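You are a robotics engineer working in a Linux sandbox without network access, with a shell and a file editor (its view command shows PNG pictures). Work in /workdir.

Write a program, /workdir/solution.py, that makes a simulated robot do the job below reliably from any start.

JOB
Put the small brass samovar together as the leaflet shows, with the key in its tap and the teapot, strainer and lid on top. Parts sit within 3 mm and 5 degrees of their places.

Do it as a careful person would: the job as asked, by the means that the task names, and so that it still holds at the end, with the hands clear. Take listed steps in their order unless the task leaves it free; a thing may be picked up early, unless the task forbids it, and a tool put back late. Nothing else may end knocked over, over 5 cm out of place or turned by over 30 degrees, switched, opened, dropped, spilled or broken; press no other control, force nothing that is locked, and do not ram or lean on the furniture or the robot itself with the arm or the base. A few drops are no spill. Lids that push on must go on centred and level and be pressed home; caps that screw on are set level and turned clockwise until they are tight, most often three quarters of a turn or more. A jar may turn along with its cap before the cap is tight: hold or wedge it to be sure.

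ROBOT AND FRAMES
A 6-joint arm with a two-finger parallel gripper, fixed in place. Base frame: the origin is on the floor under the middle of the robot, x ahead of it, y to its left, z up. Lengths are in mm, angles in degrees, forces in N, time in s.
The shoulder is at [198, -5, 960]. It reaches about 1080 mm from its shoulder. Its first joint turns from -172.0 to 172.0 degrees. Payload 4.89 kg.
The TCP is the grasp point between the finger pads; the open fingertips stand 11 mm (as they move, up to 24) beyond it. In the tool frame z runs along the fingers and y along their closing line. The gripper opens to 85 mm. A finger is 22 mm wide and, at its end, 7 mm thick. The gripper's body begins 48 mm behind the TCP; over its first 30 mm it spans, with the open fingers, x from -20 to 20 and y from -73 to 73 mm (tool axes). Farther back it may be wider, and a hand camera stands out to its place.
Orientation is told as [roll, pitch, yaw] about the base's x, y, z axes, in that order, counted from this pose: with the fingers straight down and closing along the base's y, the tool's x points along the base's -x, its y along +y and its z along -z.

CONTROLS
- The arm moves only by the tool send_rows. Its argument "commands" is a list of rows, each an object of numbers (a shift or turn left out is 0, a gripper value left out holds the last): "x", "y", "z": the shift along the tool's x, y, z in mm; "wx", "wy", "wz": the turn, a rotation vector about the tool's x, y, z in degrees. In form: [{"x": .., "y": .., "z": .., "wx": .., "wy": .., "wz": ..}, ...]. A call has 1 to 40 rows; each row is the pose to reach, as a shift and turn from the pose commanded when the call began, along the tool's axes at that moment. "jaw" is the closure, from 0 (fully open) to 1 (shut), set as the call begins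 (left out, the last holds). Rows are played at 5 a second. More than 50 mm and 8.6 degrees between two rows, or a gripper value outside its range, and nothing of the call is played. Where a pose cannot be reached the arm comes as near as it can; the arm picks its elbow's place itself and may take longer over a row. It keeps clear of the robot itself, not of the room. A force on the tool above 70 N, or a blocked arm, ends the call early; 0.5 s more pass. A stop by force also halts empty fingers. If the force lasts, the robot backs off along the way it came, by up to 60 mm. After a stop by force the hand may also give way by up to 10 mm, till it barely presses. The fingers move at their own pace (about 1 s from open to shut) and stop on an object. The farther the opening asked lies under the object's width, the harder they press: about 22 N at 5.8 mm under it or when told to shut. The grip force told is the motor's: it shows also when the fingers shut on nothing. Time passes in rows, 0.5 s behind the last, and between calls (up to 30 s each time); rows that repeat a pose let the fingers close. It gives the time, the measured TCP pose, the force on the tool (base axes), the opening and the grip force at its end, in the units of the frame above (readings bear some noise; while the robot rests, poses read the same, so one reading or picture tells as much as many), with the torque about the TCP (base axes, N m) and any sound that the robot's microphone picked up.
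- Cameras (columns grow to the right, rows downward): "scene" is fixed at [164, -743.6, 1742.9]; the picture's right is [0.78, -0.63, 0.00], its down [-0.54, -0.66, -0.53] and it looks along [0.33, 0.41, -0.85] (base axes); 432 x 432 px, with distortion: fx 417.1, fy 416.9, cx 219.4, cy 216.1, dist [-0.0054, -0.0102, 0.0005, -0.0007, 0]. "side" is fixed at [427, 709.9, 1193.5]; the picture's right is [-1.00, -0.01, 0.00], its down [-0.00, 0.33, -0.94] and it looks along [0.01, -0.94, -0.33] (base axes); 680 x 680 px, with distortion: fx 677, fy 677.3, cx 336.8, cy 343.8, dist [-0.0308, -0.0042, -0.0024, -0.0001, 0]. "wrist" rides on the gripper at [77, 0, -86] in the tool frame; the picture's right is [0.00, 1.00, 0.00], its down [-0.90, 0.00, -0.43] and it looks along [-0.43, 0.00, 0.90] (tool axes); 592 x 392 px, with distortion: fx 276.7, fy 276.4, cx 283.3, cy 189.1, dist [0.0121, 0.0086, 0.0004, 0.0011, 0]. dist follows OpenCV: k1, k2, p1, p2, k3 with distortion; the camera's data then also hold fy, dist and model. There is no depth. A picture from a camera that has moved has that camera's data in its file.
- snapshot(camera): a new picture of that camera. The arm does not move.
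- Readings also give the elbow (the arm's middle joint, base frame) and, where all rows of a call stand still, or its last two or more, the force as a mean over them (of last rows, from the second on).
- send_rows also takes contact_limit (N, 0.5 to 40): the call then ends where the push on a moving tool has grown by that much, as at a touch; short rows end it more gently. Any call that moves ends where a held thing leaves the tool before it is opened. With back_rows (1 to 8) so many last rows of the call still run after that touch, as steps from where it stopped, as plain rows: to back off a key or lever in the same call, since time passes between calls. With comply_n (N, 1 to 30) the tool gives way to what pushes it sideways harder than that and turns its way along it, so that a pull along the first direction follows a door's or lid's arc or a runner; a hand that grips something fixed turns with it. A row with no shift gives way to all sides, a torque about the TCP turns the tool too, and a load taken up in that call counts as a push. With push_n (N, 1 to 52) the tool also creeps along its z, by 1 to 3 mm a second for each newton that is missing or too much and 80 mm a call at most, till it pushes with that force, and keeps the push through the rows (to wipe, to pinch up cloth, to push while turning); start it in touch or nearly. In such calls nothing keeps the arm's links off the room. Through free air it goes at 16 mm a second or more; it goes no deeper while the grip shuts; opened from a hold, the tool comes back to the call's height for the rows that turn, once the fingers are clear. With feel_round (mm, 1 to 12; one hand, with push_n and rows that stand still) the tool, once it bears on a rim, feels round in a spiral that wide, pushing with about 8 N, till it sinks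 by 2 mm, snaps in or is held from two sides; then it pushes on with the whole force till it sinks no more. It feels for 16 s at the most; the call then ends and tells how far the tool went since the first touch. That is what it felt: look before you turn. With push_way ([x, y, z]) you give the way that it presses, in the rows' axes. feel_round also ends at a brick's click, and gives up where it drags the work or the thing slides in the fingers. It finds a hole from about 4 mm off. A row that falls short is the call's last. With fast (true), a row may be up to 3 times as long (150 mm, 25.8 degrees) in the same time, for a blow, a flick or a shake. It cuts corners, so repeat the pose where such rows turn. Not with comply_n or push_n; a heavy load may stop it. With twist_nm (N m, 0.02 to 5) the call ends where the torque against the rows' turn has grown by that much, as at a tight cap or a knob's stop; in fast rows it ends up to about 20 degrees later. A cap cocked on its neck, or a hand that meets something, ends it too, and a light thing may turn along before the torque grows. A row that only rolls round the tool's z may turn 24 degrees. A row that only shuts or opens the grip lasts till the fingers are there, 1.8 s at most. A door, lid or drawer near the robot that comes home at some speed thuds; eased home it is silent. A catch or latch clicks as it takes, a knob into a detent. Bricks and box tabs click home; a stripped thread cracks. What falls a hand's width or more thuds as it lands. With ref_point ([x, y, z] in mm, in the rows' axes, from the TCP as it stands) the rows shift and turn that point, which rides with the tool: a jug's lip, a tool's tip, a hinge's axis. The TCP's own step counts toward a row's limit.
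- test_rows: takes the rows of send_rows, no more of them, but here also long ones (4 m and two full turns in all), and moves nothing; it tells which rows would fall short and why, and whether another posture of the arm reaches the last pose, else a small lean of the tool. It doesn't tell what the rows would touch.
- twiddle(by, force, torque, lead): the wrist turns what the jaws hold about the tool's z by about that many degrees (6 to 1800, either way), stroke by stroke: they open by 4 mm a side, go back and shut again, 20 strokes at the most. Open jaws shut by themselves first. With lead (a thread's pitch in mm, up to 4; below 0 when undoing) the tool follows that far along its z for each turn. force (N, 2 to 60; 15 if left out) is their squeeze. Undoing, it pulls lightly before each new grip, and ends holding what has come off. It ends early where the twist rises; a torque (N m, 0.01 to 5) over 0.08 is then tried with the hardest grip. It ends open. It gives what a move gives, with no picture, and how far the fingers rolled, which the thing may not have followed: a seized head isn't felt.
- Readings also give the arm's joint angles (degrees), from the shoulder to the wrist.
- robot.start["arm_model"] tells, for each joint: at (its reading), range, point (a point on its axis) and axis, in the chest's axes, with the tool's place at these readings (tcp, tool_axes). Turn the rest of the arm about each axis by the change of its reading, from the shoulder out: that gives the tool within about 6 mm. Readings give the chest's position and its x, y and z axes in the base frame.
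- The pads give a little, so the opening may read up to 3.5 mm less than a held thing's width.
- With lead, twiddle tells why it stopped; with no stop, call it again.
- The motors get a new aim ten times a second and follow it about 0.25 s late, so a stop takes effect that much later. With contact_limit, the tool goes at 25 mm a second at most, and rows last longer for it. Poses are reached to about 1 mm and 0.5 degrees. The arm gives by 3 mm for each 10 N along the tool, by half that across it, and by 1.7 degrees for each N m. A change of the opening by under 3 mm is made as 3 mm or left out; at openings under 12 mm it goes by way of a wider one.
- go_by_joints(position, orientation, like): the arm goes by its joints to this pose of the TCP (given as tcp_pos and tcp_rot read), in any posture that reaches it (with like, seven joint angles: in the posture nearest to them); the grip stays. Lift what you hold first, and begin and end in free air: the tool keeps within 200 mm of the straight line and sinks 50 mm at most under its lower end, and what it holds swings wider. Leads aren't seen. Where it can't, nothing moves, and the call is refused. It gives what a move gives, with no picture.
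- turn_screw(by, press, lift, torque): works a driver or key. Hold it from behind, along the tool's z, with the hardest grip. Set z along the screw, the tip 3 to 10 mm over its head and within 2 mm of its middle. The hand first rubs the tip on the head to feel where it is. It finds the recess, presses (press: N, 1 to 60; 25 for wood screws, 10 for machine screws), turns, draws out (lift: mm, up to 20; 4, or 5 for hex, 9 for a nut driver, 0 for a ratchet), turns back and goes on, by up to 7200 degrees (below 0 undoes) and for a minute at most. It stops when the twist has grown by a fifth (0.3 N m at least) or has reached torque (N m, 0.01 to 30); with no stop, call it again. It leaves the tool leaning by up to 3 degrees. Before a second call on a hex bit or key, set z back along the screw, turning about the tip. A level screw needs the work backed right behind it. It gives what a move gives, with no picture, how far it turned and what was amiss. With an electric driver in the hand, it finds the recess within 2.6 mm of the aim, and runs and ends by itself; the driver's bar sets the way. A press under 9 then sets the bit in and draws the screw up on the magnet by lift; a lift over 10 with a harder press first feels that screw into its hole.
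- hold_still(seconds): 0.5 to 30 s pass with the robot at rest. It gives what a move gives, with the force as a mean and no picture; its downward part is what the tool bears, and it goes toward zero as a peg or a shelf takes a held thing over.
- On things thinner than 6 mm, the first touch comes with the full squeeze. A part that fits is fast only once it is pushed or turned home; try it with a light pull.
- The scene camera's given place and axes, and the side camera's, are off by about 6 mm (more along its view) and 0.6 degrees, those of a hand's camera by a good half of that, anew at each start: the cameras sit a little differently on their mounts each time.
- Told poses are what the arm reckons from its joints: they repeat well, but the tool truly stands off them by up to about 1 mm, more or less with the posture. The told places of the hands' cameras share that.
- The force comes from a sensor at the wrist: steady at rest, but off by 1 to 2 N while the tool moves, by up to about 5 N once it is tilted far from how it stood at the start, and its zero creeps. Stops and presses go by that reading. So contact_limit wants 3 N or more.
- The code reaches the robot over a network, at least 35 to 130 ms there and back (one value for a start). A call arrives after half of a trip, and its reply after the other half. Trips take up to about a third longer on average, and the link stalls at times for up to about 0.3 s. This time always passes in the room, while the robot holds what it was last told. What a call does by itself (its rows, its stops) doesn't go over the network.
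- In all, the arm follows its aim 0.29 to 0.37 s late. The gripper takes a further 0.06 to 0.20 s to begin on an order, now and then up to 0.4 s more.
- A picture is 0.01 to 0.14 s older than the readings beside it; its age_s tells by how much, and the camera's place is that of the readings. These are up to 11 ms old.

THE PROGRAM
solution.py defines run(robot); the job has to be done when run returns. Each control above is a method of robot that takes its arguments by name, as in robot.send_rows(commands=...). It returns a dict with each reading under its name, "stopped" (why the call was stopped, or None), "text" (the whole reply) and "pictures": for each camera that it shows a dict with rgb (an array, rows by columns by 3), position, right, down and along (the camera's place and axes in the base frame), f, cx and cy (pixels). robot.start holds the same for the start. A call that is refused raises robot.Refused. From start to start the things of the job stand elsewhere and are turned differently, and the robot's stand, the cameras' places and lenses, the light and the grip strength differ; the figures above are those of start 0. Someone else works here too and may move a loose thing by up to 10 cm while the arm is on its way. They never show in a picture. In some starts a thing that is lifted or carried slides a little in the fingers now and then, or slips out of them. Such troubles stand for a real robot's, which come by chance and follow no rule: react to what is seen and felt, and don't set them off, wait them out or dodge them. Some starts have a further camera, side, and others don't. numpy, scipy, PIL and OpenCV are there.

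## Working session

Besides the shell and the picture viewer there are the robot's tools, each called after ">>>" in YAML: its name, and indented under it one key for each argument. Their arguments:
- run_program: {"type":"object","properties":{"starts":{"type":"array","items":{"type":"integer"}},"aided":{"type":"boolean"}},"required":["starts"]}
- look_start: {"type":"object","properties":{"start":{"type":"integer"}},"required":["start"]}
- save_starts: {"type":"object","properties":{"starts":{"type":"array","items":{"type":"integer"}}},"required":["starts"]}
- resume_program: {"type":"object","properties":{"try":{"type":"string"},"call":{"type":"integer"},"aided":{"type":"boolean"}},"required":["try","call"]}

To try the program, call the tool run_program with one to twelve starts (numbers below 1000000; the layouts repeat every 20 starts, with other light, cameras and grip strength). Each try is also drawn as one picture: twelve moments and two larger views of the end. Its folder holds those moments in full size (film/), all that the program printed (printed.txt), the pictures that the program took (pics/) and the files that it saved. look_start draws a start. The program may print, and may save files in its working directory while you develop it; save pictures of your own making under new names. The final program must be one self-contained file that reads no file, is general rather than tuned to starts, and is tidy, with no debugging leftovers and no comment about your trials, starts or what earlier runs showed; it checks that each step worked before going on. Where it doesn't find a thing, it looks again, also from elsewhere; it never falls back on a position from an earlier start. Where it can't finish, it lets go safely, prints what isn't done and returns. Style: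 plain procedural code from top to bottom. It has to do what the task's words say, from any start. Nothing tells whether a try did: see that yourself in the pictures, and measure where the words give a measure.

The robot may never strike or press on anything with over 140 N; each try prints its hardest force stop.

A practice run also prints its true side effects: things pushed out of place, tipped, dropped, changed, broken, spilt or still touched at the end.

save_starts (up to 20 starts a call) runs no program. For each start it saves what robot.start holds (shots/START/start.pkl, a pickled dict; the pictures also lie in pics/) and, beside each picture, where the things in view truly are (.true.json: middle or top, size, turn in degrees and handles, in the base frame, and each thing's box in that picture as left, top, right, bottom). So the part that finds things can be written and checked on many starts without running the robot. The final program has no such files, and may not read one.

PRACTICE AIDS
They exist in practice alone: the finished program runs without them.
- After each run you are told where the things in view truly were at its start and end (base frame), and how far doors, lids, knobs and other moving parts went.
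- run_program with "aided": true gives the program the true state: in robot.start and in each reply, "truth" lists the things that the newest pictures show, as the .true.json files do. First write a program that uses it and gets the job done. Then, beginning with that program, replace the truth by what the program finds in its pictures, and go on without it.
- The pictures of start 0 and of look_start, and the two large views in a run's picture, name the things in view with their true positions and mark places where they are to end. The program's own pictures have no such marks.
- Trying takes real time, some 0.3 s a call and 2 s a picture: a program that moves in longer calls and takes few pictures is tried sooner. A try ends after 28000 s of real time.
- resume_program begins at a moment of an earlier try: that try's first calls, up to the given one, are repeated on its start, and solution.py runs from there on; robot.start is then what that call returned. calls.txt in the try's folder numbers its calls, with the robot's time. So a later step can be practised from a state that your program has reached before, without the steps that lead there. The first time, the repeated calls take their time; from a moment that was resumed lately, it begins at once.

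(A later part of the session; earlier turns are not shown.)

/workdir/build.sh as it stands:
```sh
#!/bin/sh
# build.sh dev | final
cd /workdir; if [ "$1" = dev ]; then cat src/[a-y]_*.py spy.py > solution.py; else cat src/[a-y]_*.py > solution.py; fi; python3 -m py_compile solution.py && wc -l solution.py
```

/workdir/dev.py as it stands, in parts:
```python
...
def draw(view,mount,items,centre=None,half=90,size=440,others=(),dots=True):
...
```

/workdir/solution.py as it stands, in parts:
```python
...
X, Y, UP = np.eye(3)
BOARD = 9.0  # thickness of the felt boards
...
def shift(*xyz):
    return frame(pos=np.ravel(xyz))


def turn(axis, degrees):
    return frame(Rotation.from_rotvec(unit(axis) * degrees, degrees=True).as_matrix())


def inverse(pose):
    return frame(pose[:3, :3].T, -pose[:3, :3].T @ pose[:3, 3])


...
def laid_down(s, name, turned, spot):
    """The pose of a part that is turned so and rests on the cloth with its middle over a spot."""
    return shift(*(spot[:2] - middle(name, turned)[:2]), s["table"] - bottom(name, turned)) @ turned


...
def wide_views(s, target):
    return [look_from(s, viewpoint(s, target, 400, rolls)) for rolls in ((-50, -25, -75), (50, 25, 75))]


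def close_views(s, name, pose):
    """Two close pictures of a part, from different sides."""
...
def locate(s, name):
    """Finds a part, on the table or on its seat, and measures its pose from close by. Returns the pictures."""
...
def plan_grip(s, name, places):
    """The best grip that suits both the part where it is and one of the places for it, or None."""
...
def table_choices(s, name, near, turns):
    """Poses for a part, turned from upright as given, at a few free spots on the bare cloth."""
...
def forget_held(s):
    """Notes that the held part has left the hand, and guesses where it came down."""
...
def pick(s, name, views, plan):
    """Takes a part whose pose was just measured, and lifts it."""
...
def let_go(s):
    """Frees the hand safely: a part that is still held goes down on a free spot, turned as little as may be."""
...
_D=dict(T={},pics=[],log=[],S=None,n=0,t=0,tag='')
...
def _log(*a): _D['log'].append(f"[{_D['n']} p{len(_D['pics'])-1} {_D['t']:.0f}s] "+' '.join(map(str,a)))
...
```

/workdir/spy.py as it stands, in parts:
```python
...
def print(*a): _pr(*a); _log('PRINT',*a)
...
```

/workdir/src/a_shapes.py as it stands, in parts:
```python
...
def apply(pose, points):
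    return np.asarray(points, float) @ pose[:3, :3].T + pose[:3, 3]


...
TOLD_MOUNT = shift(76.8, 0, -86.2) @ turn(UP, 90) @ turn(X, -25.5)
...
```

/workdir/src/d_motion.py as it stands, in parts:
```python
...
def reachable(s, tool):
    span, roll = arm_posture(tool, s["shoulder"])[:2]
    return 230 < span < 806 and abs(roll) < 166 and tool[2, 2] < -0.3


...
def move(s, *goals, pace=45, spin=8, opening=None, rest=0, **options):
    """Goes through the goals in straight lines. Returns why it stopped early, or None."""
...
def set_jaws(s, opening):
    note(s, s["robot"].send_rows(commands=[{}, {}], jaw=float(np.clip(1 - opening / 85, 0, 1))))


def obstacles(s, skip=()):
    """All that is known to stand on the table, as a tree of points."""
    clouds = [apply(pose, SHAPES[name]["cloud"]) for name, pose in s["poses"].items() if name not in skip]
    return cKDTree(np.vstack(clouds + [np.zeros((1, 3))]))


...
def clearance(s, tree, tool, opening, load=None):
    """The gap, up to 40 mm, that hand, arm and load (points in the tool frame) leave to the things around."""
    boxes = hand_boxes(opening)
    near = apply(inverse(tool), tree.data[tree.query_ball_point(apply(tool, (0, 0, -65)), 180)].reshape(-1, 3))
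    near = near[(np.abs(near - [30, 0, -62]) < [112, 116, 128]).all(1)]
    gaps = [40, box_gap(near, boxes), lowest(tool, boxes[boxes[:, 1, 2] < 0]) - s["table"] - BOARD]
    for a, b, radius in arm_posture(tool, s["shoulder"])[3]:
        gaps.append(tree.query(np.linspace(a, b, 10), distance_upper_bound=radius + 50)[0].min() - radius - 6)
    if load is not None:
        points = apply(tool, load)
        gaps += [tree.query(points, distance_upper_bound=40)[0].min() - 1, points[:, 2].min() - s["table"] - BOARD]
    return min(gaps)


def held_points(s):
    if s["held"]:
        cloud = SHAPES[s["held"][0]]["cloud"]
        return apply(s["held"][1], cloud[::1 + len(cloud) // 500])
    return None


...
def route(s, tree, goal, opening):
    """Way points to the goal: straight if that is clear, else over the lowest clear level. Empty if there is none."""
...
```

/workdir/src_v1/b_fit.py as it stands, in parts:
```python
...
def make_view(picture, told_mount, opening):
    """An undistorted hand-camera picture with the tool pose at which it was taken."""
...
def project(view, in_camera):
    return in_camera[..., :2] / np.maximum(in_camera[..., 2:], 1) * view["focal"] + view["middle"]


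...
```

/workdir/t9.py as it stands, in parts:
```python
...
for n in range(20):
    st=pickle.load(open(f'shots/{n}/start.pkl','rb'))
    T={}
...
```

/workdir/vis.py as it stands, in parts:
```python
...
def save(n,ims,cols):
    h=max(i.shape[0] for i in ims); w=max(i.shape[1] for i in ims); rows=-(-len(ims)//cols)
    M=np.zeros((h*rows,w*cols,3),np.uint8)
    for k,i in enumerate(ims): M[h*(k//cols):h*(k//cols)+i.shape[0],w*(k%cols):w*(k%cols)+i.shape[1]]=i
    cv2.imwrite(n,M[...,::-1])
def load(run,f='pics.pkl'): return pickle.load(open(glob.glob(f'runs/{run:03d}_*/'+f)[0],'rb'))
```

```bash
cd /workdir && python3 - <<'EOF'
import pickle,numpy as np,cv2
from vis import save
ims=[]
for run,ks,n in(('017_start15',(60,62),'boiler'),('017_start16',(31,33),'boiler'),('017_start14',(70,71),'key')):
    S,pics=pickle.load(open(f'runs/{run}/pics.pkl','rb'))
    print({k:v for k,v in pics[ks[1]]['T'][n].items() if k in('centre','tilt','yaw','size')}, [p['tag'] for p in pics[ks[0]:ks[0]+5]])
    ims+=[pics[k]['rgb'] for k in ks]
save('/tmp/show.png',ims,3)
EOF
sed -n '/FORCED crown/,$p' runs/017_start0/log.txt | head -16 | tr -s ' ' | cut -c1-150
```

```text
{'centre': [409.0, -158.0, 819.0], 'size': [172.0, 160.0, 140.0], 'yaw': 143.0, 'tilt': 90} ['locate boiler', 'locate boiler', 'locate boiler', 'locate boiler', 'survey ']
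{'centre': [635.0, 22.0, 807.0], 'size': [172.0, 160.0, 140.0], 'yaw': 157.0, 'tilt': 56} ['locate boiler', 'locate boiler', 'survey ', 'survey ', 'survey ']
{'centre': [650.0, 279.0, 754.0], 'size': [30.0, 15.0, 50.0], 'yaw': -172.0, 'tilt': 116} ['locate key', 'pick key', 'locate key', 'locate key', 'locate key']
[291 p84 615s] FORCED crown h 130 r 140
[292 p84 617s] STOP None [-0.3, -0.2, -0.1]
[294 p84 620s] forget_held tool [ 546. -136. 971.]
[294 p84 620s] PRINT Trying again: the crown slipped from its hold.
[294 p84 620s] round crown
[302 p88 636s] locate crown [0.72 0.74] err[ 0.2 -1. -0. ] tilt 171.4/172 dyaw -0.0
[302 p88 636s] plan_move lean 115 pick 69 direct False cost 155 w 47 depth 14.0 open 61
[309 p90 677s] check_in_hand w 46.0 [0.56] change [ 0.6 0. -1.3 -0. 0.7 -0.4] err[ 0.5 -0.3 1.1] tilt 171.5/172 dyaw 0.0
[309 p90 677s] PRINT Trying again: there is no clear way for the crown.
[312 p90 685s] round crown
[320 p94 702s] locate crown [0.69 0.74] err[ 0.2 -0.9 0. ] tilt 171.3/172 dyaw -0.0
[320 p94 702s] plan_move lean 115 pick 69 direct False cost 155 w 47 depth 14.0 open 61
[329 p96 742s] check_in_hand w 46.0 [0.51] change [ 0.2 0.1 -0.4 -0. -0.2 -0.7] err[-0.3 -0.4 0.6] tilt 172.0/172 dyaw 0.0
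[329 p96 742s] PRINT Trying again: there is no clear way for the crown.
[332 p96 751s] round crown
[340 p100 768s] locate crown [0.72 0.77] err[-0.6 -0.9 0.1] tilt 171.5/172 dyaw 0.0
```

View /tmp/show.png

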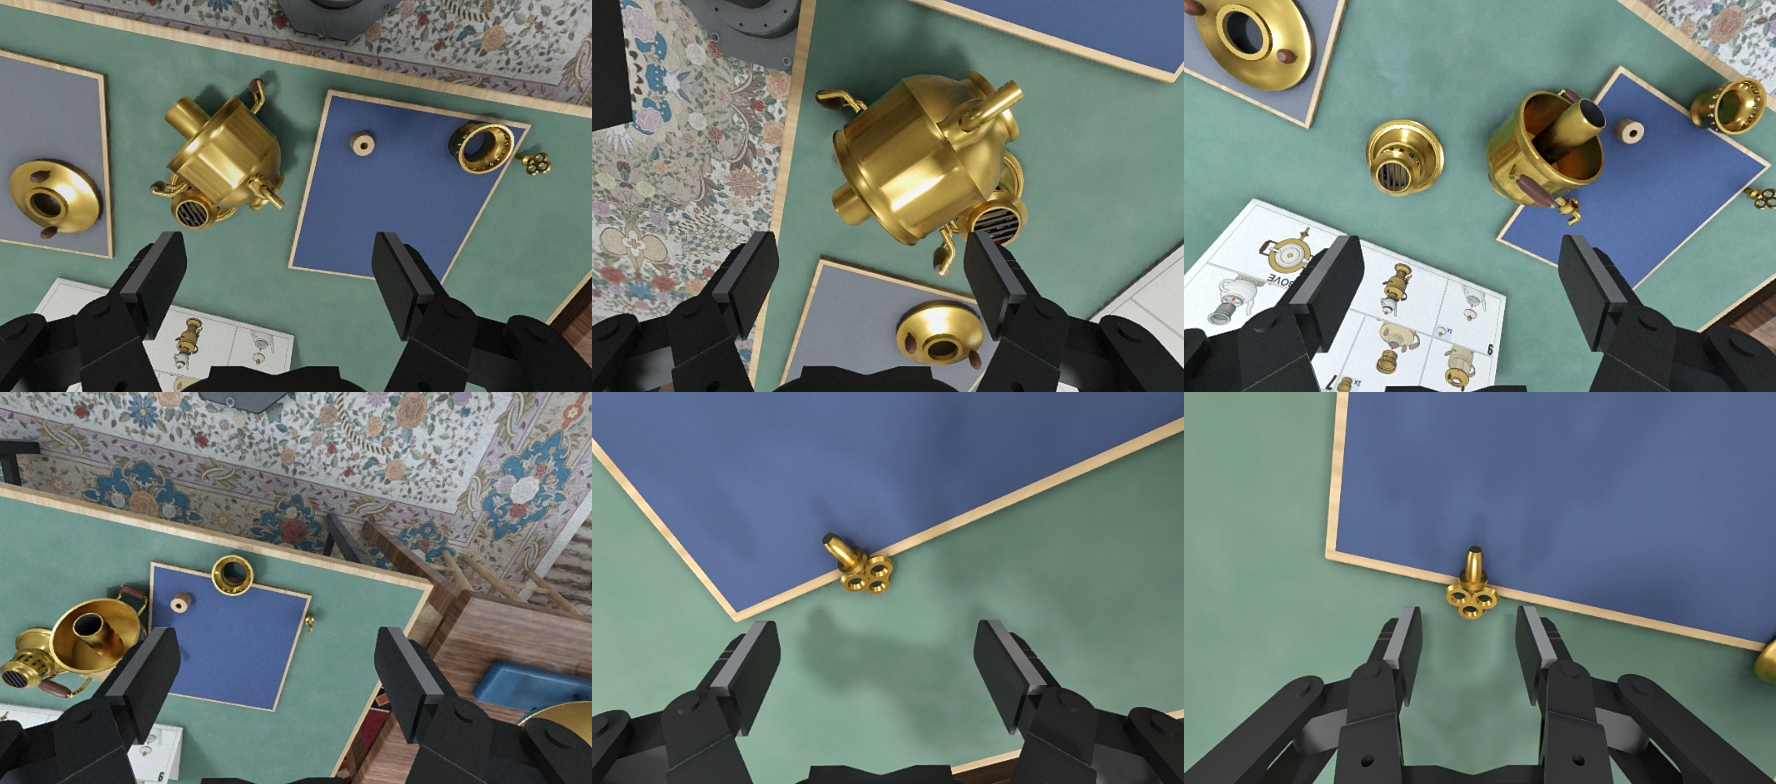

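```bash
cd /workdir && python3 - <<'EOF'
def sub(f,a,b):
    t=open(f).read(); assert t.count(a)==1,(f,a,t.count(a)); open(f,'w').write(t.replace(a,b))
sub('src/d_motion.py','''        gaps.append(tree.query(np.linspace(a, b, 10), distance_upper_bound=radius + 50)[0].min() - radius - 6)
''','''        nearest = tree.query(np.linspace(a, b, 10), distance_upper_bound=radius + 50)[0].min()
        gaps.append(min(nearest, min(a[2], b[2]) - s["table"] - BOARD) - radius - 6)
''')
EOF
cat > collect.py <<'EOF'

def assemble(s):
    rng=np.random.default_rng(int(abs(s['poses']['foot'][0,3]*100))); data=[]
    for name in ['key','teapot lid','strainer','crown','grate','teapot','boiler lid','boiler']:
        try:
            views=locate(s,name); here=s['poses'][name]
            places=table_choices(s,name,here[:3,3]+np.r_[rng.uniform(-60,120),rng.uniform(-100,100),0],[(X,0)])
            plan=plan_grip(s,name,places); pick(s,name,views,plan)
            tree=obstacles(s)
            for _ in range(60):
                a=rng.uniform(0,6.28); t=turn((np.cos(a),np.sin(a),0),rng.uniform(35,68))@s['tool']@s['held'][1]
                spot=places[rng.integers(len(places))][:3,3]+np.r_[rng.uniform(-50,50,2),0] if rng.random()<.6 else here[:3,3]
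                tool=shift(rng.uniform(25,90)*UP)@laid_down(s,name,t,spot)@inverse(s['held'][1])
                if reachable(s,tool) and clearance(s,tree,tool,85,held_points(s))>10 and route(s,tree,tool,85): break
            else: tool=s['tool']
            move(s,*route(s,tree,tool,85) or [tool]); set_jaws(s,min(85,s['opening']+25)); forget_held(s); s['robot'].hold_still(seconds=2)
            del s['poses'][name]; move(s,shift(60*UP)@s['tool'])
            k=len(_D['pics']); wide=wide_views(s,np.r_[s['tool'][:2,3],s['table']]); t=_D['T'][name]
            if t['centre'][2]<700: continue
            guess=laid_down(s,name,np.eye(4),np.array(t['centre'])+np.r_[rng.uniform(-8,8,2),0]); s['poses'][name]=guess
            close_views(s,name,guess); data.append((name,k,guess,dict(_D['T'][name]),dict(s['poses']))); _log('sample',name,_D['T'][name]['tilt'])
        except (GiveUp,TypeError) as e:
            _log('skip',name,e); let_go(s)
    pickle.dump(data,open('samples.pkl','wb'))
EOF
./build.sh dev; cat collect.py >> solution.py
```

```text
1565 solution.py
```

>>> run_program:
  starts: [18,19,1,12,22,36]
  aided: true

```text
start 18: the program ran to its end; ended at 418 s after 226 calls; force stops 0; side effects: none; picture: runs/018_start18/film.png
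truly, at the start (base frame, mm): samovar foot middle [575.0, -320.0, 763.0], turned 2.0 degrees; fire grate middle [490.0, -532.0, 766.0], turned 91.0 degrees; samovar boiler middle [629.0, 90.0, 819.0], turned -161.0 degrees; tap key middle [616.0, -71.0, 774.0], turned -157.0 degrees; boiler lid middle [632.0, -577.0, 768.0], turned -90.0 degrees; teapot crown middle [651.0, -155.0, 767.0], turned 174.0 degrees; small rose teapot middle [488.0, -709.0, 781.0], turned -80.0 degrees; tea strainer middle [588.0, -722.0, 767.0], turned -90.0 degrees; small rose teapot lid middle [671.0, -716.0, 765.0], turned -90.0 degrees; blue felt board middle [588.0, -40.0, 755.0], turned -83.0 degrees
truly, at the end (base frame, mm): 
The samovar is put together.

start 19: the program ran to its end; ended at 21 s after 17 calls; force stops 0; side effects: none; picture: runs/018_start19/film.png
truly, at the start (base frame, mm): samovar foot middle [722.0, -123.0, 763.0], turned -57.0 degrees; fire grate middle [492.0, -300.0, 763.0], turned -83.0 degrees; samovar boiler middle [664.0, 115.0, 819.0], turned 58.0 degrees; tap key middle [494.0, 181.0, 765.0], turned -70.0 degrees; boiler lid middle [618.0, -289.0, 768.0], turned 166.0 degrees; teapot crown middle [559.0, 309.0, 763.0], turned 11.0 degrees; small rose teapot middle [578.0, -443.0, 781.0], turned -90.0 degrees; tea strainer middle [745.0, -526.0, 767.0], turned -24.0 degrees; small rose teapot lid middle [760.0, -445.0, 765.0], turned 36.0 degrees; grey felt board middle [647.0, -400.0, 744.0], turned -90.0 degrees
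truly, at the end (base frame, mm): samovar foot middle [722.0, -123.0, 763.0], turned -57.0 degrees; fire grate middle [492.0, -300.0, 763.0], turned -83.0 degrees; samovar boiler middle [664.0, 115.0, 819.0], turned 58.0 degrees; tap key middle [494.0, 181.0, 765.0], turned -70.0 degrees; boiler lid middle [618.0, -289.0, 768.0], turned 166.0 degrees; teapot crown middle [559.0, 309.0, 763.0], turned 11.0 degrees; small rose teapot middle [578.0, -443.0, 781.0], turned -90.0 degrees; tea strainer middle [745.0, -526.0, 767.0], turned -24.0 degrees; small rose teapot lid middle [760.0, -445.0, 765.0], turned 36.0 degrees; grey felt board middle [647.0, -400.0, 744.0], turned -90.0 degrees
 0.1})
                                                     ~~~~~~^^^^^^^^^^^^^^^^
  File "solution.py", line 646, in detect
    for spot in likely_spots(s, views, name, 4 if shape["radius"] > 20 else 8)]
                ~~~~~~~~~~~~^^^^^^^^^^^^^^^^^^^^^^^^^^^^^^^^^^^^^^^^^^^^^^^^^^
  File "solution.py", line 515, in likely_spots
    return [spot[:2] for spot in spots if inside_cloth(s, spot) > -12][:count]
                                          ~~~~~~~~~~~~^^^^^^^^^
  File "solution.py", line 502, in inside_cloth
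    return cv2.pointPolygonTest(s["cloth outline"], (float(point[0]), float(point[1])), True)
           ~~~~~~~~~~~~~~~~~~~~^^^^^^^^^^^^^^^^^^^^^^^^^^^^^^^^^^^^^^^^^^^^^^^^^^^^^^^^^^^^^^
cv2.error: OpenCV(4.12.0) /io/opencv/modules/imgproc/src/geometry.cpp:105: error: (-215:Assertion failed) total >= 0 && (depth == CV_32S || depth == CV_32F) in function 'pointPolygonTest'

start 1: the program ran to its end; ended at 344 s after 176 calls; force stops 0; side effects: sv grate on the floor; picture: runs/018_start1/film.png
truly, at the start (base frame, mm): samovar foot middle [644.0, -334.0, 763.0], turned -11.0 degrees; fire grate middle [395.0, -456.0, 763.0], turned 111.0 degrees; samovar boiler middle [633.0, 90.0, 819.0], turned 49.0 degrees; tap key middle [447.0, 148.0, 765.0], turned -14.0 degrees; boiler lid middle [610.0, -490.0, 768.0], turned -90.0 degrees; teapot crown middle [560.0, -134.0, 763.0], turned 22.0 degrees; small rose teapot middle [446.0, -658.0, 781.0], turned 16.0 degrees; tea strainer middle [565.0, -635.0, 767.0], turned -90.0 degrees; small rose teapot lid middle [643.0, -588.0, 765.0], turned 88.0 degrees; grey felt board middle [550.0, -550.0, 744.0], turned -90.0 degrees
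truly, at the end (base frame, mm): 
me, pose)
  File "solution.py", line 948, in close_views
    views.append(look_from(s, viewpoint(s, target, distance, rolls, suits=shows)))
                              ~~~~~~~~~^^^^^^^^^^^^^^^^^^^^^^^^^^^^^^^^^^^^^^^^^
  File "solution.py", line 870, in viewpoint
    if reachable(s, tool) and clearance(s, tree, tool, 85) > 16 and suits(tool):
                                                                    ~~~~~^^^^^^
  File "solution.py", line 944, in shows
    return counts[0] > (0.3 if over_seat(s, name, pose) else 0.65) * counts[1]
                               ~~~~~~~~~^^^^^^^^^^^^^^^
  File "solution.py", line 905, in over_seat
    offset = (pose - seat_of(s, name))[:3, 3]
                     ~~~~~~~^^^^^^^^^
  File "solution.py", line 899, in seat_of
    return shift(apply(s["poses"][below], place)) @ turn(UP, yaw)
                       ~~~~~~~~~~^^^^^^^
KeyError: 'grate'

start 12: the program ran to its end; ended at 421 s after 225 calls; force stops 0; side effects: none; picture: runs/018_start12/film.png
truly, at the start (base frame, mm): samovar foot middle [548.0, -165.0, 763.0], turned 58.0 degrees; fire grate middle [413.0, -360.0, 766.0], turned -133.0 degrees; samovar boiler middle [604.0, 195.0, 819.0], turned 109.0 degrees; tap key middle [427.0, 0.0, 774.0], turned -161.0 degrees; boiler lid middle [613.0, -330.0, 768.0], turned -105.0 degrees; teapot crown middle [391.0, 157.0, 763.0], turned -129.0 degrees; small rose teapot middle [447.0, -539.0, 781.0], turned -3.0 degrees; tea strainer middle [615.0, -448.0, 767.0], turned 125.0 degrees; small rose teapot lid middle [570.0, -563.0, 765.0], turned -107.0 degrees; blue felt board middle [550.0, 110.0, 755.0], turned -90.0 degrees
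truly, at the end (base frame, mm): samovar foot middle [548.0, -165.0, 763.0], turned 58.0 degrees; fire grate middle [433.0, -299.0, 762.0], turned -142.0 degrees; samovar boiler middle [741.0, 268.0, 818.0], turned 74.0 degrees; tap key middle [653.0, 111.0, 761.0], turned 173.0 degrees; boiler lid middle [691.0, -287.0, 764.0], turned -108.0 degrees; teapot crown middle [623.0, -147.0, 762.0], turned 21.0 degrees; small rose teapot middle [445.0, -545.0, 786.0], turned -11.0 degrees; tea strainer middle [626.0, -432.0, 767.0], turned 122.0 degrees; small rose teapot lid middle [603.0, -594.0, 754.0], turned -30.0 degrees; blue felt board middle [550.0, 110.0, 755.0], turned -90.0 degrees; brass weight of 500 g middle [650.0, 600.0, 779.0], turned 90.0 degrees
The samovar is put together.

start 22: the program ran to its end; ended at 419 s after 224 calls; force stops 0; side effects: none; picture: runs/018_start22/film.png
truly, at the start (base frame, mm): samovar foot middle [651.0, -240.0, 763.0], turned -168.0 degrees; fire grate middle [508.0, -458.0, 766.0], turned 175.0 degrees; samovar boiler middle [627.0, -9.0, 819.0], turned 142.0 degrees; tap key middle [463.0, 56.0, 774.0], turned -107.0 degrees; boiler lid middle [610.0, -440.0, 768.0], turned -90.0 degrees; teapot crown middle [451.0, 167.0, 767.0], turned 42.0 degrees; small rose teapot middle [440.0, -604.0, 781.0], turned 169.0 degrees; tea strainer middle [561.0, -652.0, 758.0], turned -126.0 degrees; small rose teapot lid middle [650.0, -618.0, 765.0], turned 105.0 degrees; blue felt board middle [560.0, 42.0, 755.0], turned -96.0 degrees; samovar leaflet middle [873.0, -154.0, 873.0], turned -86.0 degrees
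truly, at the end (base frame, mm): 
The samovar is put together.

start 36: the program ran to its end; ended at 366 s after 195 calls; force stops 0; side effects: sv grate on the floor; sv sieve on the floor; picture: runs/018_start36/film.png
truly, at the start (base frame, mm): samovar foot middle [734.0, -137.0, 763.0], turned -160.0 degrees; fire grate middle [498.0, -307.0, 766.0], turned 33.0 degrees; samovar boiler middle [722.0, 72.0, 819.0], turned 138.0 degrees; tap key middle [552.0, 304.0, 765.0], turned -166.0 degrees; boiler lid middle [676.0, -330.0, 768.0], turned -90.0 degrees; teapot crown middle [494.0, 169.0, 763.0], turned 175.0 degrees; small rose teapot middle [546.0, -433.0, 781.0], turned -90.0 degrees; tea strainer middle [645.0, -508.0, 767.0], turned -78.0 degrees; small rose teapot lid middle [730.0, -441.0, 765.0], turned -167.0 degrees; grey felt board middle [616.0, -390.0, 744.0], turned -90.0 degrees
truly, at the end (base frame, mm): 
me, pose)
  File "solution.py", line 948, in close_views
    views.append(look_from(s, viewpoint(s, target, distance, rolls, suits=shows)))
                              ~~~~~~~~~^^^^^^^^^^^^^^^^^^^^^^^^^^^^^^^^^^^^^^^^^
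  File "solution.py", line 870, in viewpoint
    if reachable(s, tool) and clearance(s, tree, tool, 85) > 16 and suits(tool):
                                                                    ~~~~~^^^^^^
  File "solution.py", line 944, in shows
    return counts[0] > (0.3 if over_seat(s, name, pose) else 0.65) * counts[1]
                               ~~~~~~~~~^^^^^^^^^^^^^^^
  File "solution.py", line 905, in over_seat
    offset = (pose - seat_of(s, name))[:3, 3]
                     ~~~~~~~^^^^^^^^^
  File "solution.py", line 899, in seat_of
    return shift(apply(s["poses"][below], place)) @ turn(UP, yaw)
                       ~~~~~~~~~~^^^^^^^
KeyError: 'grate'
```

```bash
cd /workdir && export OMP_NUM_THREADS=1 && python3 - <<'EOF'
exec(open('dev.py').read())
S,pics=pickle.load(open('runs/018_start19/pics.pkl','rb')); print(S['cloth'])
ims=[pics[k]['rgb'][::2,::2] for k in range(8)]
for d in sorted(glob.glob('shots/*'),key=lambda d:int(d.split('/')[1]))[:20]:
    st=pickle.load(open(d+'/start.pkl','rb')); im=cv2.resize(st['pictures']['scene']['rgb'],(196,196),interpolation=cv2.INTER_AREA); cv2.putText(im,d[6:],(3,14),0,.5,(255,255,0),1); ims.append(im)
save('/tmp/a.png',ims[:8],4); save('/tmp/b.png',ims[8:],7)
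a,b=cv2.imread('/tmp/a.png'),cv2.imread('/tmp/b.png'); cv2.imwrite('/tmp/show.png',np.vstack([np.pad(a,((0,0),(0,b.shape[1]-a.shape[1]),(0,0))),b]))
for d in sorted(glob.glob('runs/01[4678]*')):
    S=pickle.load(open(d+'/pics.pkl','rb'))[0]
    if 'cloth' in S: c=S['cloth']; print(d[5:].replace('_start',':'),f"{c[1]-(c[0]+c[2])/2:.2f}",end=' ')
EOF
```

```text
[5.571608  5.547882  5.0471945]
014:62 0.17 014:63 0.16 014:64 0.18 014:65 0.16 014:66 0.15 014:67 0.17 014:68 0.15 014:69 0.17 014:70 0.15 014:71 0.17 014:72 0.18 014:73 0.16 016:4 0.16 016:61 0.16 016:62 0.17 016:65 0.16 016:68 0.15 016:70 0.15 017:0 0.15 017:14 0.15 017:15 0.16 017:16 0.15 018:1 0.15 018:12 0.15 018:18 0.16 018:19 0.24 018:22 0.15 018:36 0.17 
```

View /tmp/show.png

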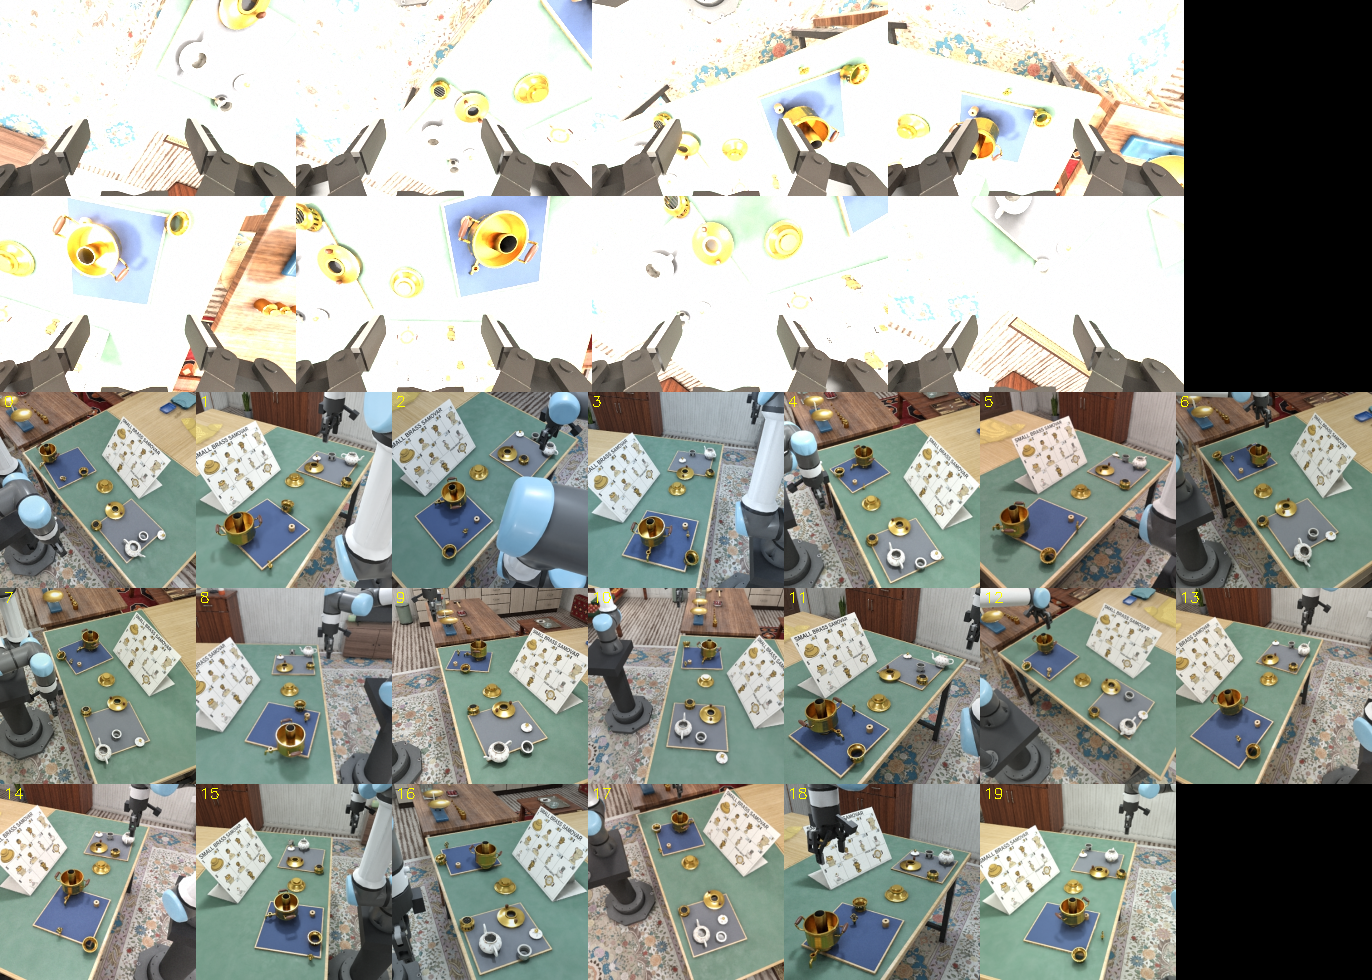

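```bash
cd /workdir && export OMP_NUM_THREADS=1 && python3 - <<'EOF'
exec(open('dev.py').read())
ims=[]
for d in sorted(glob.glob('shots/*'),key=lambda d:int(d.split('/')[1])):
    st=pickle.load(open(d+'/start.pkl','rb')); p=st['pictures']['wrist']; im=cv2.resize(p['rgb'],(197,130),interpolation=cv2.INTER_AREA); cv2.putText(im,d[6:],(3,14),0,.5,(255,255,0),1); ims.append(im)
print({k:(v if k!='rgb' else 0) for k,v in p.items()})
save('/tmp/show.png',ims,7)
for d in sorted(glob.glob('runs/0*')):
    try: S,pics=pickle.load(open(d+'/pics.pkl','rb'))
    except Exception: continue
    if int(d[5:8])>=9 and len(pics)>7: print(d[5:].replace('_start',':'),[int(np.median(pics[k]['rgb'])) for k in(0,3,7,-1)],end=' ')
EOF
ls runs/018_start19/pics runs/018_start19/film | head -40; ls runs | tr '\n' ' '
```

```text
{'position': array([ 407.3, -329. , 1115. ]), 'right': array([7.0e-04, 1.0e+00, 2.3e-03]), 'down': array([ 0.9029, -0.0017,  0.4298]), 'along': array([ 0.4298,  0.0018, -0.9029]), 'f': 276.7, 'cx': 283.3, 'cy': 189.1, 'fy': 276.4, 'dist': array([0.0121, 0.0086, 0.0004, 0.0011, 0.    ]), 'model': 'radial', 'age_s': 0.028, 'rgb': 0}
012:17 [121, 129, 111, 102] 012:4 [146, 127, 153, 107] 012:61 [130, 129, 124, 109] 013:17 [121, 129, 111, 131] 013:4 [146, 127, 153, 122] 013:61 [130, 129, 124, 134] 014:62 [100, 113, 100, 95] 014:63 [139, 115, 136, 129] 014:64 [120, 117, 121, 100] 014:65 [105, 115, 98, 117] 014:66 [134, 144, 126, 158] 014:67 [129, 121, 129, 128] 014:68 [114, 97, 100, 104] 014:69 [116, 130, 130, 126] 014:70 [143, 120, 138, 133] 014:71 [125, 110, 127, 111] 014:72 [125, 123, 123, 118] 014:73 [108, 120, 107, 119] 015:62 [100, 113, 100, 117] 015:64 [120, 117, 121, 107] 015:65 [105, 115, 98, 107] 015:68 [114, 97, 100, 86] 016:4 [146, 127, 154, 148] 016:61 [130, 129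, 124, 125] 016:62 [100, 113, 100, 117] 016:65 [105, 115, 98, 123] 016:68 [114, 97, 100, 89] 016:70 [143, 119, 138, 137] 017:0 [121, 112, 123, 98] 017:14 [140, 147, 137, 106] 017:15 [135, 108, 128, 118] 017:16 [145, 115, 134, 121] 018:1 [142, 126, 143, 122] 018:12 [129, 137, 122, 122] 018:18 [98, 130, 96, 96] 018:19 [254, 254, 254, 254] 018:22 [113, 133, 107, 120] 018:36 [124, 119, 123, 121] runs/018_start19/film:
00_0s.png
01_0s.png
02_7s.png
03_7s.png
04_7s.png
05_13s.png
06_13s.png
07_21s.png
08_21s.png
09_21s.png
10_21s.png
11_21s.png

runs/018_start19/pics:
000_scene.json
000_scene.png
000_side.json
000_side.png
000_wrist.json
000_wrist.png
003_wrist.json
003_wrist.png
006_wrist.json
006_wrist.png
008_wrist.json
008_wrist.png
010_wrist.json
010_wrist.png
013_wrist.json
013_wrist.png
015_wrist.json
015_wrist.png
017_wrist.json
017_wrist.png
020_wrist.json
020_wrist.png
002_start6 003_start6 004_start4 005_start2 006_start17 007_start17 008_start17 009_start20 009_start23 009_start25 009_start26 009_start29 009_start30 010_start40 010_start41 010_start42 010_start43 010_start44 010_start45 010_start46 010_start47 010_start48 010_start49 011_start50 011_start51 011_start52 011_start53 011_start54 011_start55 011_start56 011_start57 011_start58 011_start59 012_start17 012_start4 012_start61 013_start17 013_start4 013_start61 014_start62 014_start63 014_start64 014_start65 014_start66 014_start67 014_start68 014_start69 014_start70 014_start71 014_start72 014_start73 015_start62 015_start64 015_start65 015_start68 016_start4 016_start61 016_start62 016_start65 016_start68 016_start70 017_start0 017_start14 017_start15 017_start16 018_start1 018_start12 018_start18 018_start19 018_start22 018_start36 
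```

View /tmp/show.png

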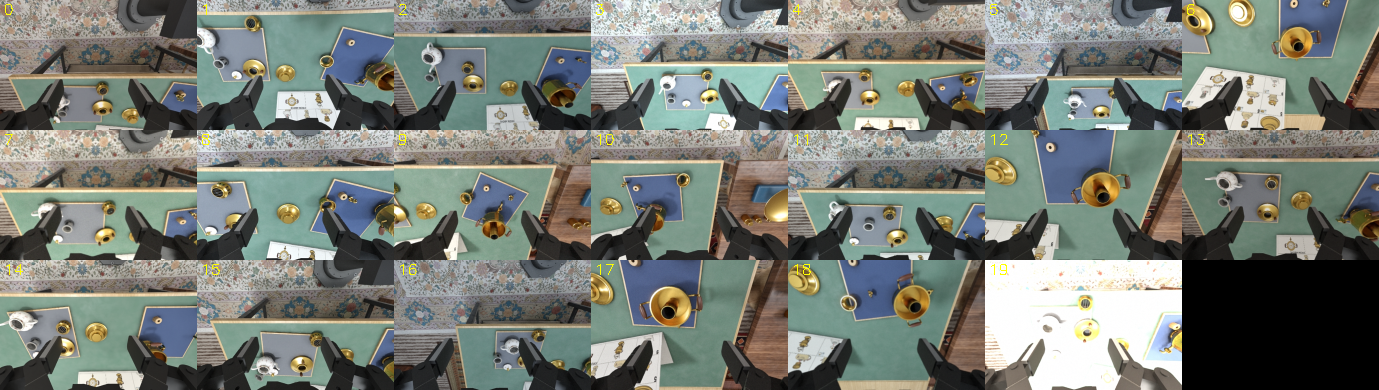

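>>> save_starts:
  starts: [39,59,79,99,119,139,100,101,102,103,104,105,106,107,108,109,110,111,112,113]

```text
shots/39: start.pkl, pics/000_scene.true.json, pics/000_wrist.true.json, pics/000_side.true.json
shots/59: start.pkl, pics/000_scene.true.json, pics/000_wrist.true.json, pics/000_side.true.json
shots/79: start.pkl, pics/000_scene.true.json, pics/000_wrist.true.json, pics/000_side.true.json
shots/99: start.pkl, pics/000_scene.true.json, pics/000_wrist.true.json, pics/000_side.true.json
shots/119: start.pkl, pics/000_scene.true.json, pics/000_wrist.true.json, pics/000_side.true.json
shots/139: start.pkl, pics/000_scene.true.json, pics/000_wrist.true.json, pics/000_side.true.json
shots/100: start.pkl, pics/000_scene.true.json, pics/000_wrist.true.json, pics/000_side.true.json
shots/101: start.pkl, pics/000_scene.true.json, pics/000_wrist.true.json, pics/000_side.true.json
shots/102: start.pkl, pics/000_scene.true.json, pics/000_wrist.true.json, pics/000_side.true.json
shots/103: start.pkl, pics/000_scene.true.json, pics/000_wrist.true.json, pics/000_side.true.json
shots/104: start.pkl, pics/000_scene.true.json, pics/000_wrist.true.json, pics/000_side.true.json
shots/105: start.pkl, pics/000_scene.true.json, pics/000_wrist.true.json, pics/000_side.true.json
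shots/106: start.pkl, pics/000_scene.true.json, pics/000_wrist.true.json, pics/000_side.true.json
shots/107: start.pkl, pics/000_scene.true.json, pics/000_wrist.true.json, pics/000_side.true.json
shots/108: start.pkl, pics/000_scene.true.json, pics/000_wrist.true.json, pics/000_side.true.json
shots/109: start.pkl, pics/000_scene.true.json, pics/000_wrist.true.json, pics/000_side.true.json
shots/110: start.pkl, pics/000_scene.true.json, pics/000_wrist.true.json, pics/000_side.true.json
shots/111: start.pkl, pics/000_scene.true.json, pics/000_wrist.true.json, pics/000_side.true.json
shots/112: start.pkl, pics/000_scene.true.json, pics/000_wrist.true.json, pics/000_side.true.json
shots/113: start.pkl, pics/000_scene.true.json, pics/000_wrist.true.json, pics/000_side.true.json
```

>>> save_starts:
  starts: [114,115,116,117,118,120,121,122,123,124,125,126,127,128,129,130,131,132,133,134]

```text
shots/114: start.pkl, pics/000_scene.true.json, pics/000_wrist.true.json, pics/000_side.true.json
shots/115: start.pkl, pics/000_scene.true.json, pics/000_wrist.true.json, pics/000_side.true.json
shots/116: start.pkl, pics/000_scene.true.json, pics/000_wrist.true.json, pics/000_side.true.json
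shots/117: start.pkl, pics/000_scene.true.json, pics/000_wrist.true.json, pics/000_side.true.json
shots/118: start.pkl, pics/000_scene.true.json, pics/000_wrist.true.json, pics/000_side.true.json
shots/120: start.pkl, pics/000_scene.true.json, pics/000_wrist.true.json, pics/000_side.true.json
shots/121: start.pkl, pics/000_scene.true.json, pics/000_wrist.true.json, pics/000_side.true.json
shots/122: start.pkl, pics/000_scene.true.json, pics/000_wrist.true.json, pics/000_side.true.json
shots/123: start.pkl, pics/000_scene.true.json, pics/000_wrist.true.json, pics/000_side.true.json
shots/124: start.pkl, pics/000_scene.true.json, pics/000_wrist.true.json, pics/000_side.true.json
shots/125: start.pkl, pics/000_scene.true.json, pics/000_wrist.true.json, pics/000_side.true.json
shots/126: start.pkl, pics/000_scene.true.json, pics/000_wrist.true.json, pics/000_side.true.json
shots/127: start.pkl, pics/000_scene.true.json, pics/000_wrist.true.json, pics/000_side.true.json
shots/128: start.pkl, pics/000_scene.true.json, pics/000_wrist.true.json, pics/000_side.true.json
shots/129: start.pkl, pics/000_scene.true.json, pics/000_wrist.true.json, pics/000_side.true.json
shots/130: start.pkl, pics/000_scene.true.json, pics/000_wrist.true.json, pics/000_side.true.json
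shots/131: start.pkl, pics/000_scene.true.json, pics/000_wrist.true.json, pics/000_side.true.json
shots/132: start.pkl, pics/000_scene.true.json, pics/000_wrist.true.json, pics/000_side.true.json
shots/133: start.pkl, pics/000_scene.true.json, pics/000_wrist.true.json, pics/000_side.true.json
shots/134: start.pkl, pics/000_scene.true.json, pics/000_wrist.true.json, pics/000_side.true.json
```

>>> save_starts:
  starts: [135,136,137,138,140,141,142,143,144,145,146,147,148,149,150,151,152,153,154,155]

```text
shots/135: start.pkl, pics/000_scene.true.json, pics/000_wrist.true.json, pics/000_side.true.json
shots/136: start.pkl, pics/000_scene.true.json, pics/000_wrist.true.json, pics/000_side.true.json
shots/137: start.pkl, pics/000_scene.true.json, pics/000_wrist.true.json, pics/000_side.true.json
shots/138: start.pkl, pics/000_scene.true.json, pics/000_wrist.true.json, pics/000_side.true.json
shots/140: start.pkl, pics/000_scene.true.json, pics/000_wrist.true.json, pics/000_side.true.json
shots/141: start.pkl, pics/000_scene.true.json, pics/000_wrist.true.json, pics/000_side.true.json
shots/142: start.pkl, pics/000_scene.true.json, pics/000_wrist.true.json, pics/000_side.true.json
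shots/143: start.pkl, pics/000_scene.true.json, pics/000_wrist.true.json, pics/000_side.true.json
shots/144: start.pkl, pics/000_scene.true.json, pics/000_wrist.true.json, pics/000_side.true.json
shots/145: start.pkl, pics/000_scene.true.json, pics/000_wrist.true.json, pics/000_side.true.json
shots/146: start.pkl, pics/000_scene.true.json, pics/000_wrist.true.json, pics/000_side.true.json
shots/147: start.pkl, pics/000_scene.true.json, pics/000_wrist.true.json, pics/000_side.true.json
shots/148: start.pkl, pics/000_scene.true.json, pics/000_wrist.true.json, pics/000_side.true.json
shots/149: start.pkl, pics/000_scene.true.json, pics/000_wrist.true.json, pics/000_side.true.json
shots/150: start.pkl, pics/000_scene.true.json, pics/000_wrist.true.json, pics/000_side.true.json
shots/151: start.pkl, pics/000_scene.true.json, pics/000_wrist.true.json, pics/000_side.true.json
shots/152: start.pkl, pics/000_scene.true.json, pics/000_wrist.true.json, pics/000_side.true.json
shots/153: start.pkl, pics/000_scene.true.json, pics/000_wrist.true.json, pics/000_side.true.json
shots/154: start.pkl, pics/000_scene.true.json, pics/000_wrist.true.json, pics/000_side.true.json
shots/155: start.pkl, pics/000_scene.true.json, pics/000_wrist.true.json, pics/000_side.true.json
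```

```bash
cd /workdir && export OMP_NUM_THREADS=1 && python3 - <<'EOF'
exec(open('dev.py').read())
rows=[]
for d in sorted(glob.glob('shots/*'),key=lambda d:int(d.split('/')[1])):
    st=pickle.load(open(d+'/start.pkl','rb')); P=st['pictures']
    rows.append((int(d[6:]),*[int(np.median(P[c]['rgb'])) if c in P else -1 for c in('wrist','scene','side')],round(float((P['wrist']['rgb'].min(2)>245).mean()),2)))
rows.sort(key=lambda r:r[1]); print(len(rows),rows[:4],rows[-8:]); print([r for r in rows if r[0]%20==19]); print(min(r[2] for r in rows),max(r[2] for r in rows),min(r[3] for r in rows),max(r[3] for r in rows))
EOF
```

```text
80 [(105, 100, 136, 125, 0.0), (136, 100, 166, 148, 0.0), (138, 106, 151, 121, 0.0), (13, 107, 139, 133, 0.0)] [(101, 146, 141, 142, 0.0), (139, 146, 144, 122, 0.0), (104, 147, 133, 121, 0.03), (103, 150, 157, 149, 0.01), (115, 152, 144, 156, 0.07), (3, 161, 150, 136, 0.04), (149, 164, 121, 132, 0.02), (19, 254, 164, 127, 0.67)]
[(79, 129, 115, 141, 0.0), (99, 129, 135, 152, 0.0), (39, 139, 141, 119, 0.01), (119, 140, 144, 168, 0.0), (59, 145, 139, 184, 0.0), (139, 146, 144, 122, 0.0), (19, 254, 164, 127, 0.67)]
112 166 107 184
```

```bash
cd /workdir && export OMP_NUM_THREADS=1 OPENBLAS_NUM_THREADS=1 && cat > mkset.py <<'EOF'
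exec(open('dev.py').read())
import re
out=[]
def add(d,S,pics,k,n):
    s=dict(S); s['poses']=dict(pics[k]['poses']); s['fallen']={n}; s['seated']=set(); s['mount']=pics[k]['mount']
    out.append(dict(run=d[5:],s=s,name=n,pics=[{a:b for a,b in pics[j].items() if a not in('T','poses')} for j in range(k-3,k+1)],t=pics[k]['T'][n]))
for d in sorted(glob.glob('runs/018*')):
    S,pics=pickle.load(open(d+'/pics.pkl','rb'))
    for m in re.finditer(r'p(\d+) \d+s\] sample (.*) (\d+)',open(d+'/log.txt').read()): add(d,S,pics,int(m[1]),m[2])
for d,k,n in(('runs/017_start0',20,'grate'),('runs/017_start15',19,'grate'),('runs/017_start15',37,'grate'),('runs/017_start15',63,'boiler'),('runs/017_start14',70,'key'),('runs/017_start0',88,'crown'),('runs/017_start0',60,'key'),('runs/016_start61',52,'crown')):
    S,pics=pickle.load(open(d+'/pics.pkl','rb')); add(d,S,pics,k,n)
pickle.dump(out,open('fallen.pkl','wb'))
from collections import defaultdict
D=defaultdict(list)
for o in out: D[o['name']].append(o['t']['tilt'])
print(dict(D))
ims=[]
for i,o in enumerate(out):
    v=make_view(o['pics'][2],TOLD_MOUNT,85); c=project(v,apply(inverse(v['tool']@o['s']['mount']),o['t']['centre']))
    im=draw(v,o['s']['mount'],[(o['name'],np.eye(4))],centre=c,half={'boiler':190,'boiler lid':120,'teapot':120}.get(o['name'],75),size=160,dots=False); cv2.putText(im,f"{i} {o['t']['tilt']}",(3,14),0,.5,(255,255,0),1); ims.append(im)
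save('/tmp/show.png',ims,9)
EOF
python3 mkset.py
```

```text
{'key': [100, 68, 100, 95, 100, 116, 0], 'teapot lid': [0, 131, 0, 0, 131], 'strainer': [81, 0, 0, 49], 'crown': [0, 172, 76, 0, 76, 172, 180], 'teapot': [0, 45, 0, 0, 0], 'grate': [12, 165, 0, 0, 0, 180], 'boiler lid': [6, 0, 0, 0], 'boiler': [90, 0, 0, 90]}
```

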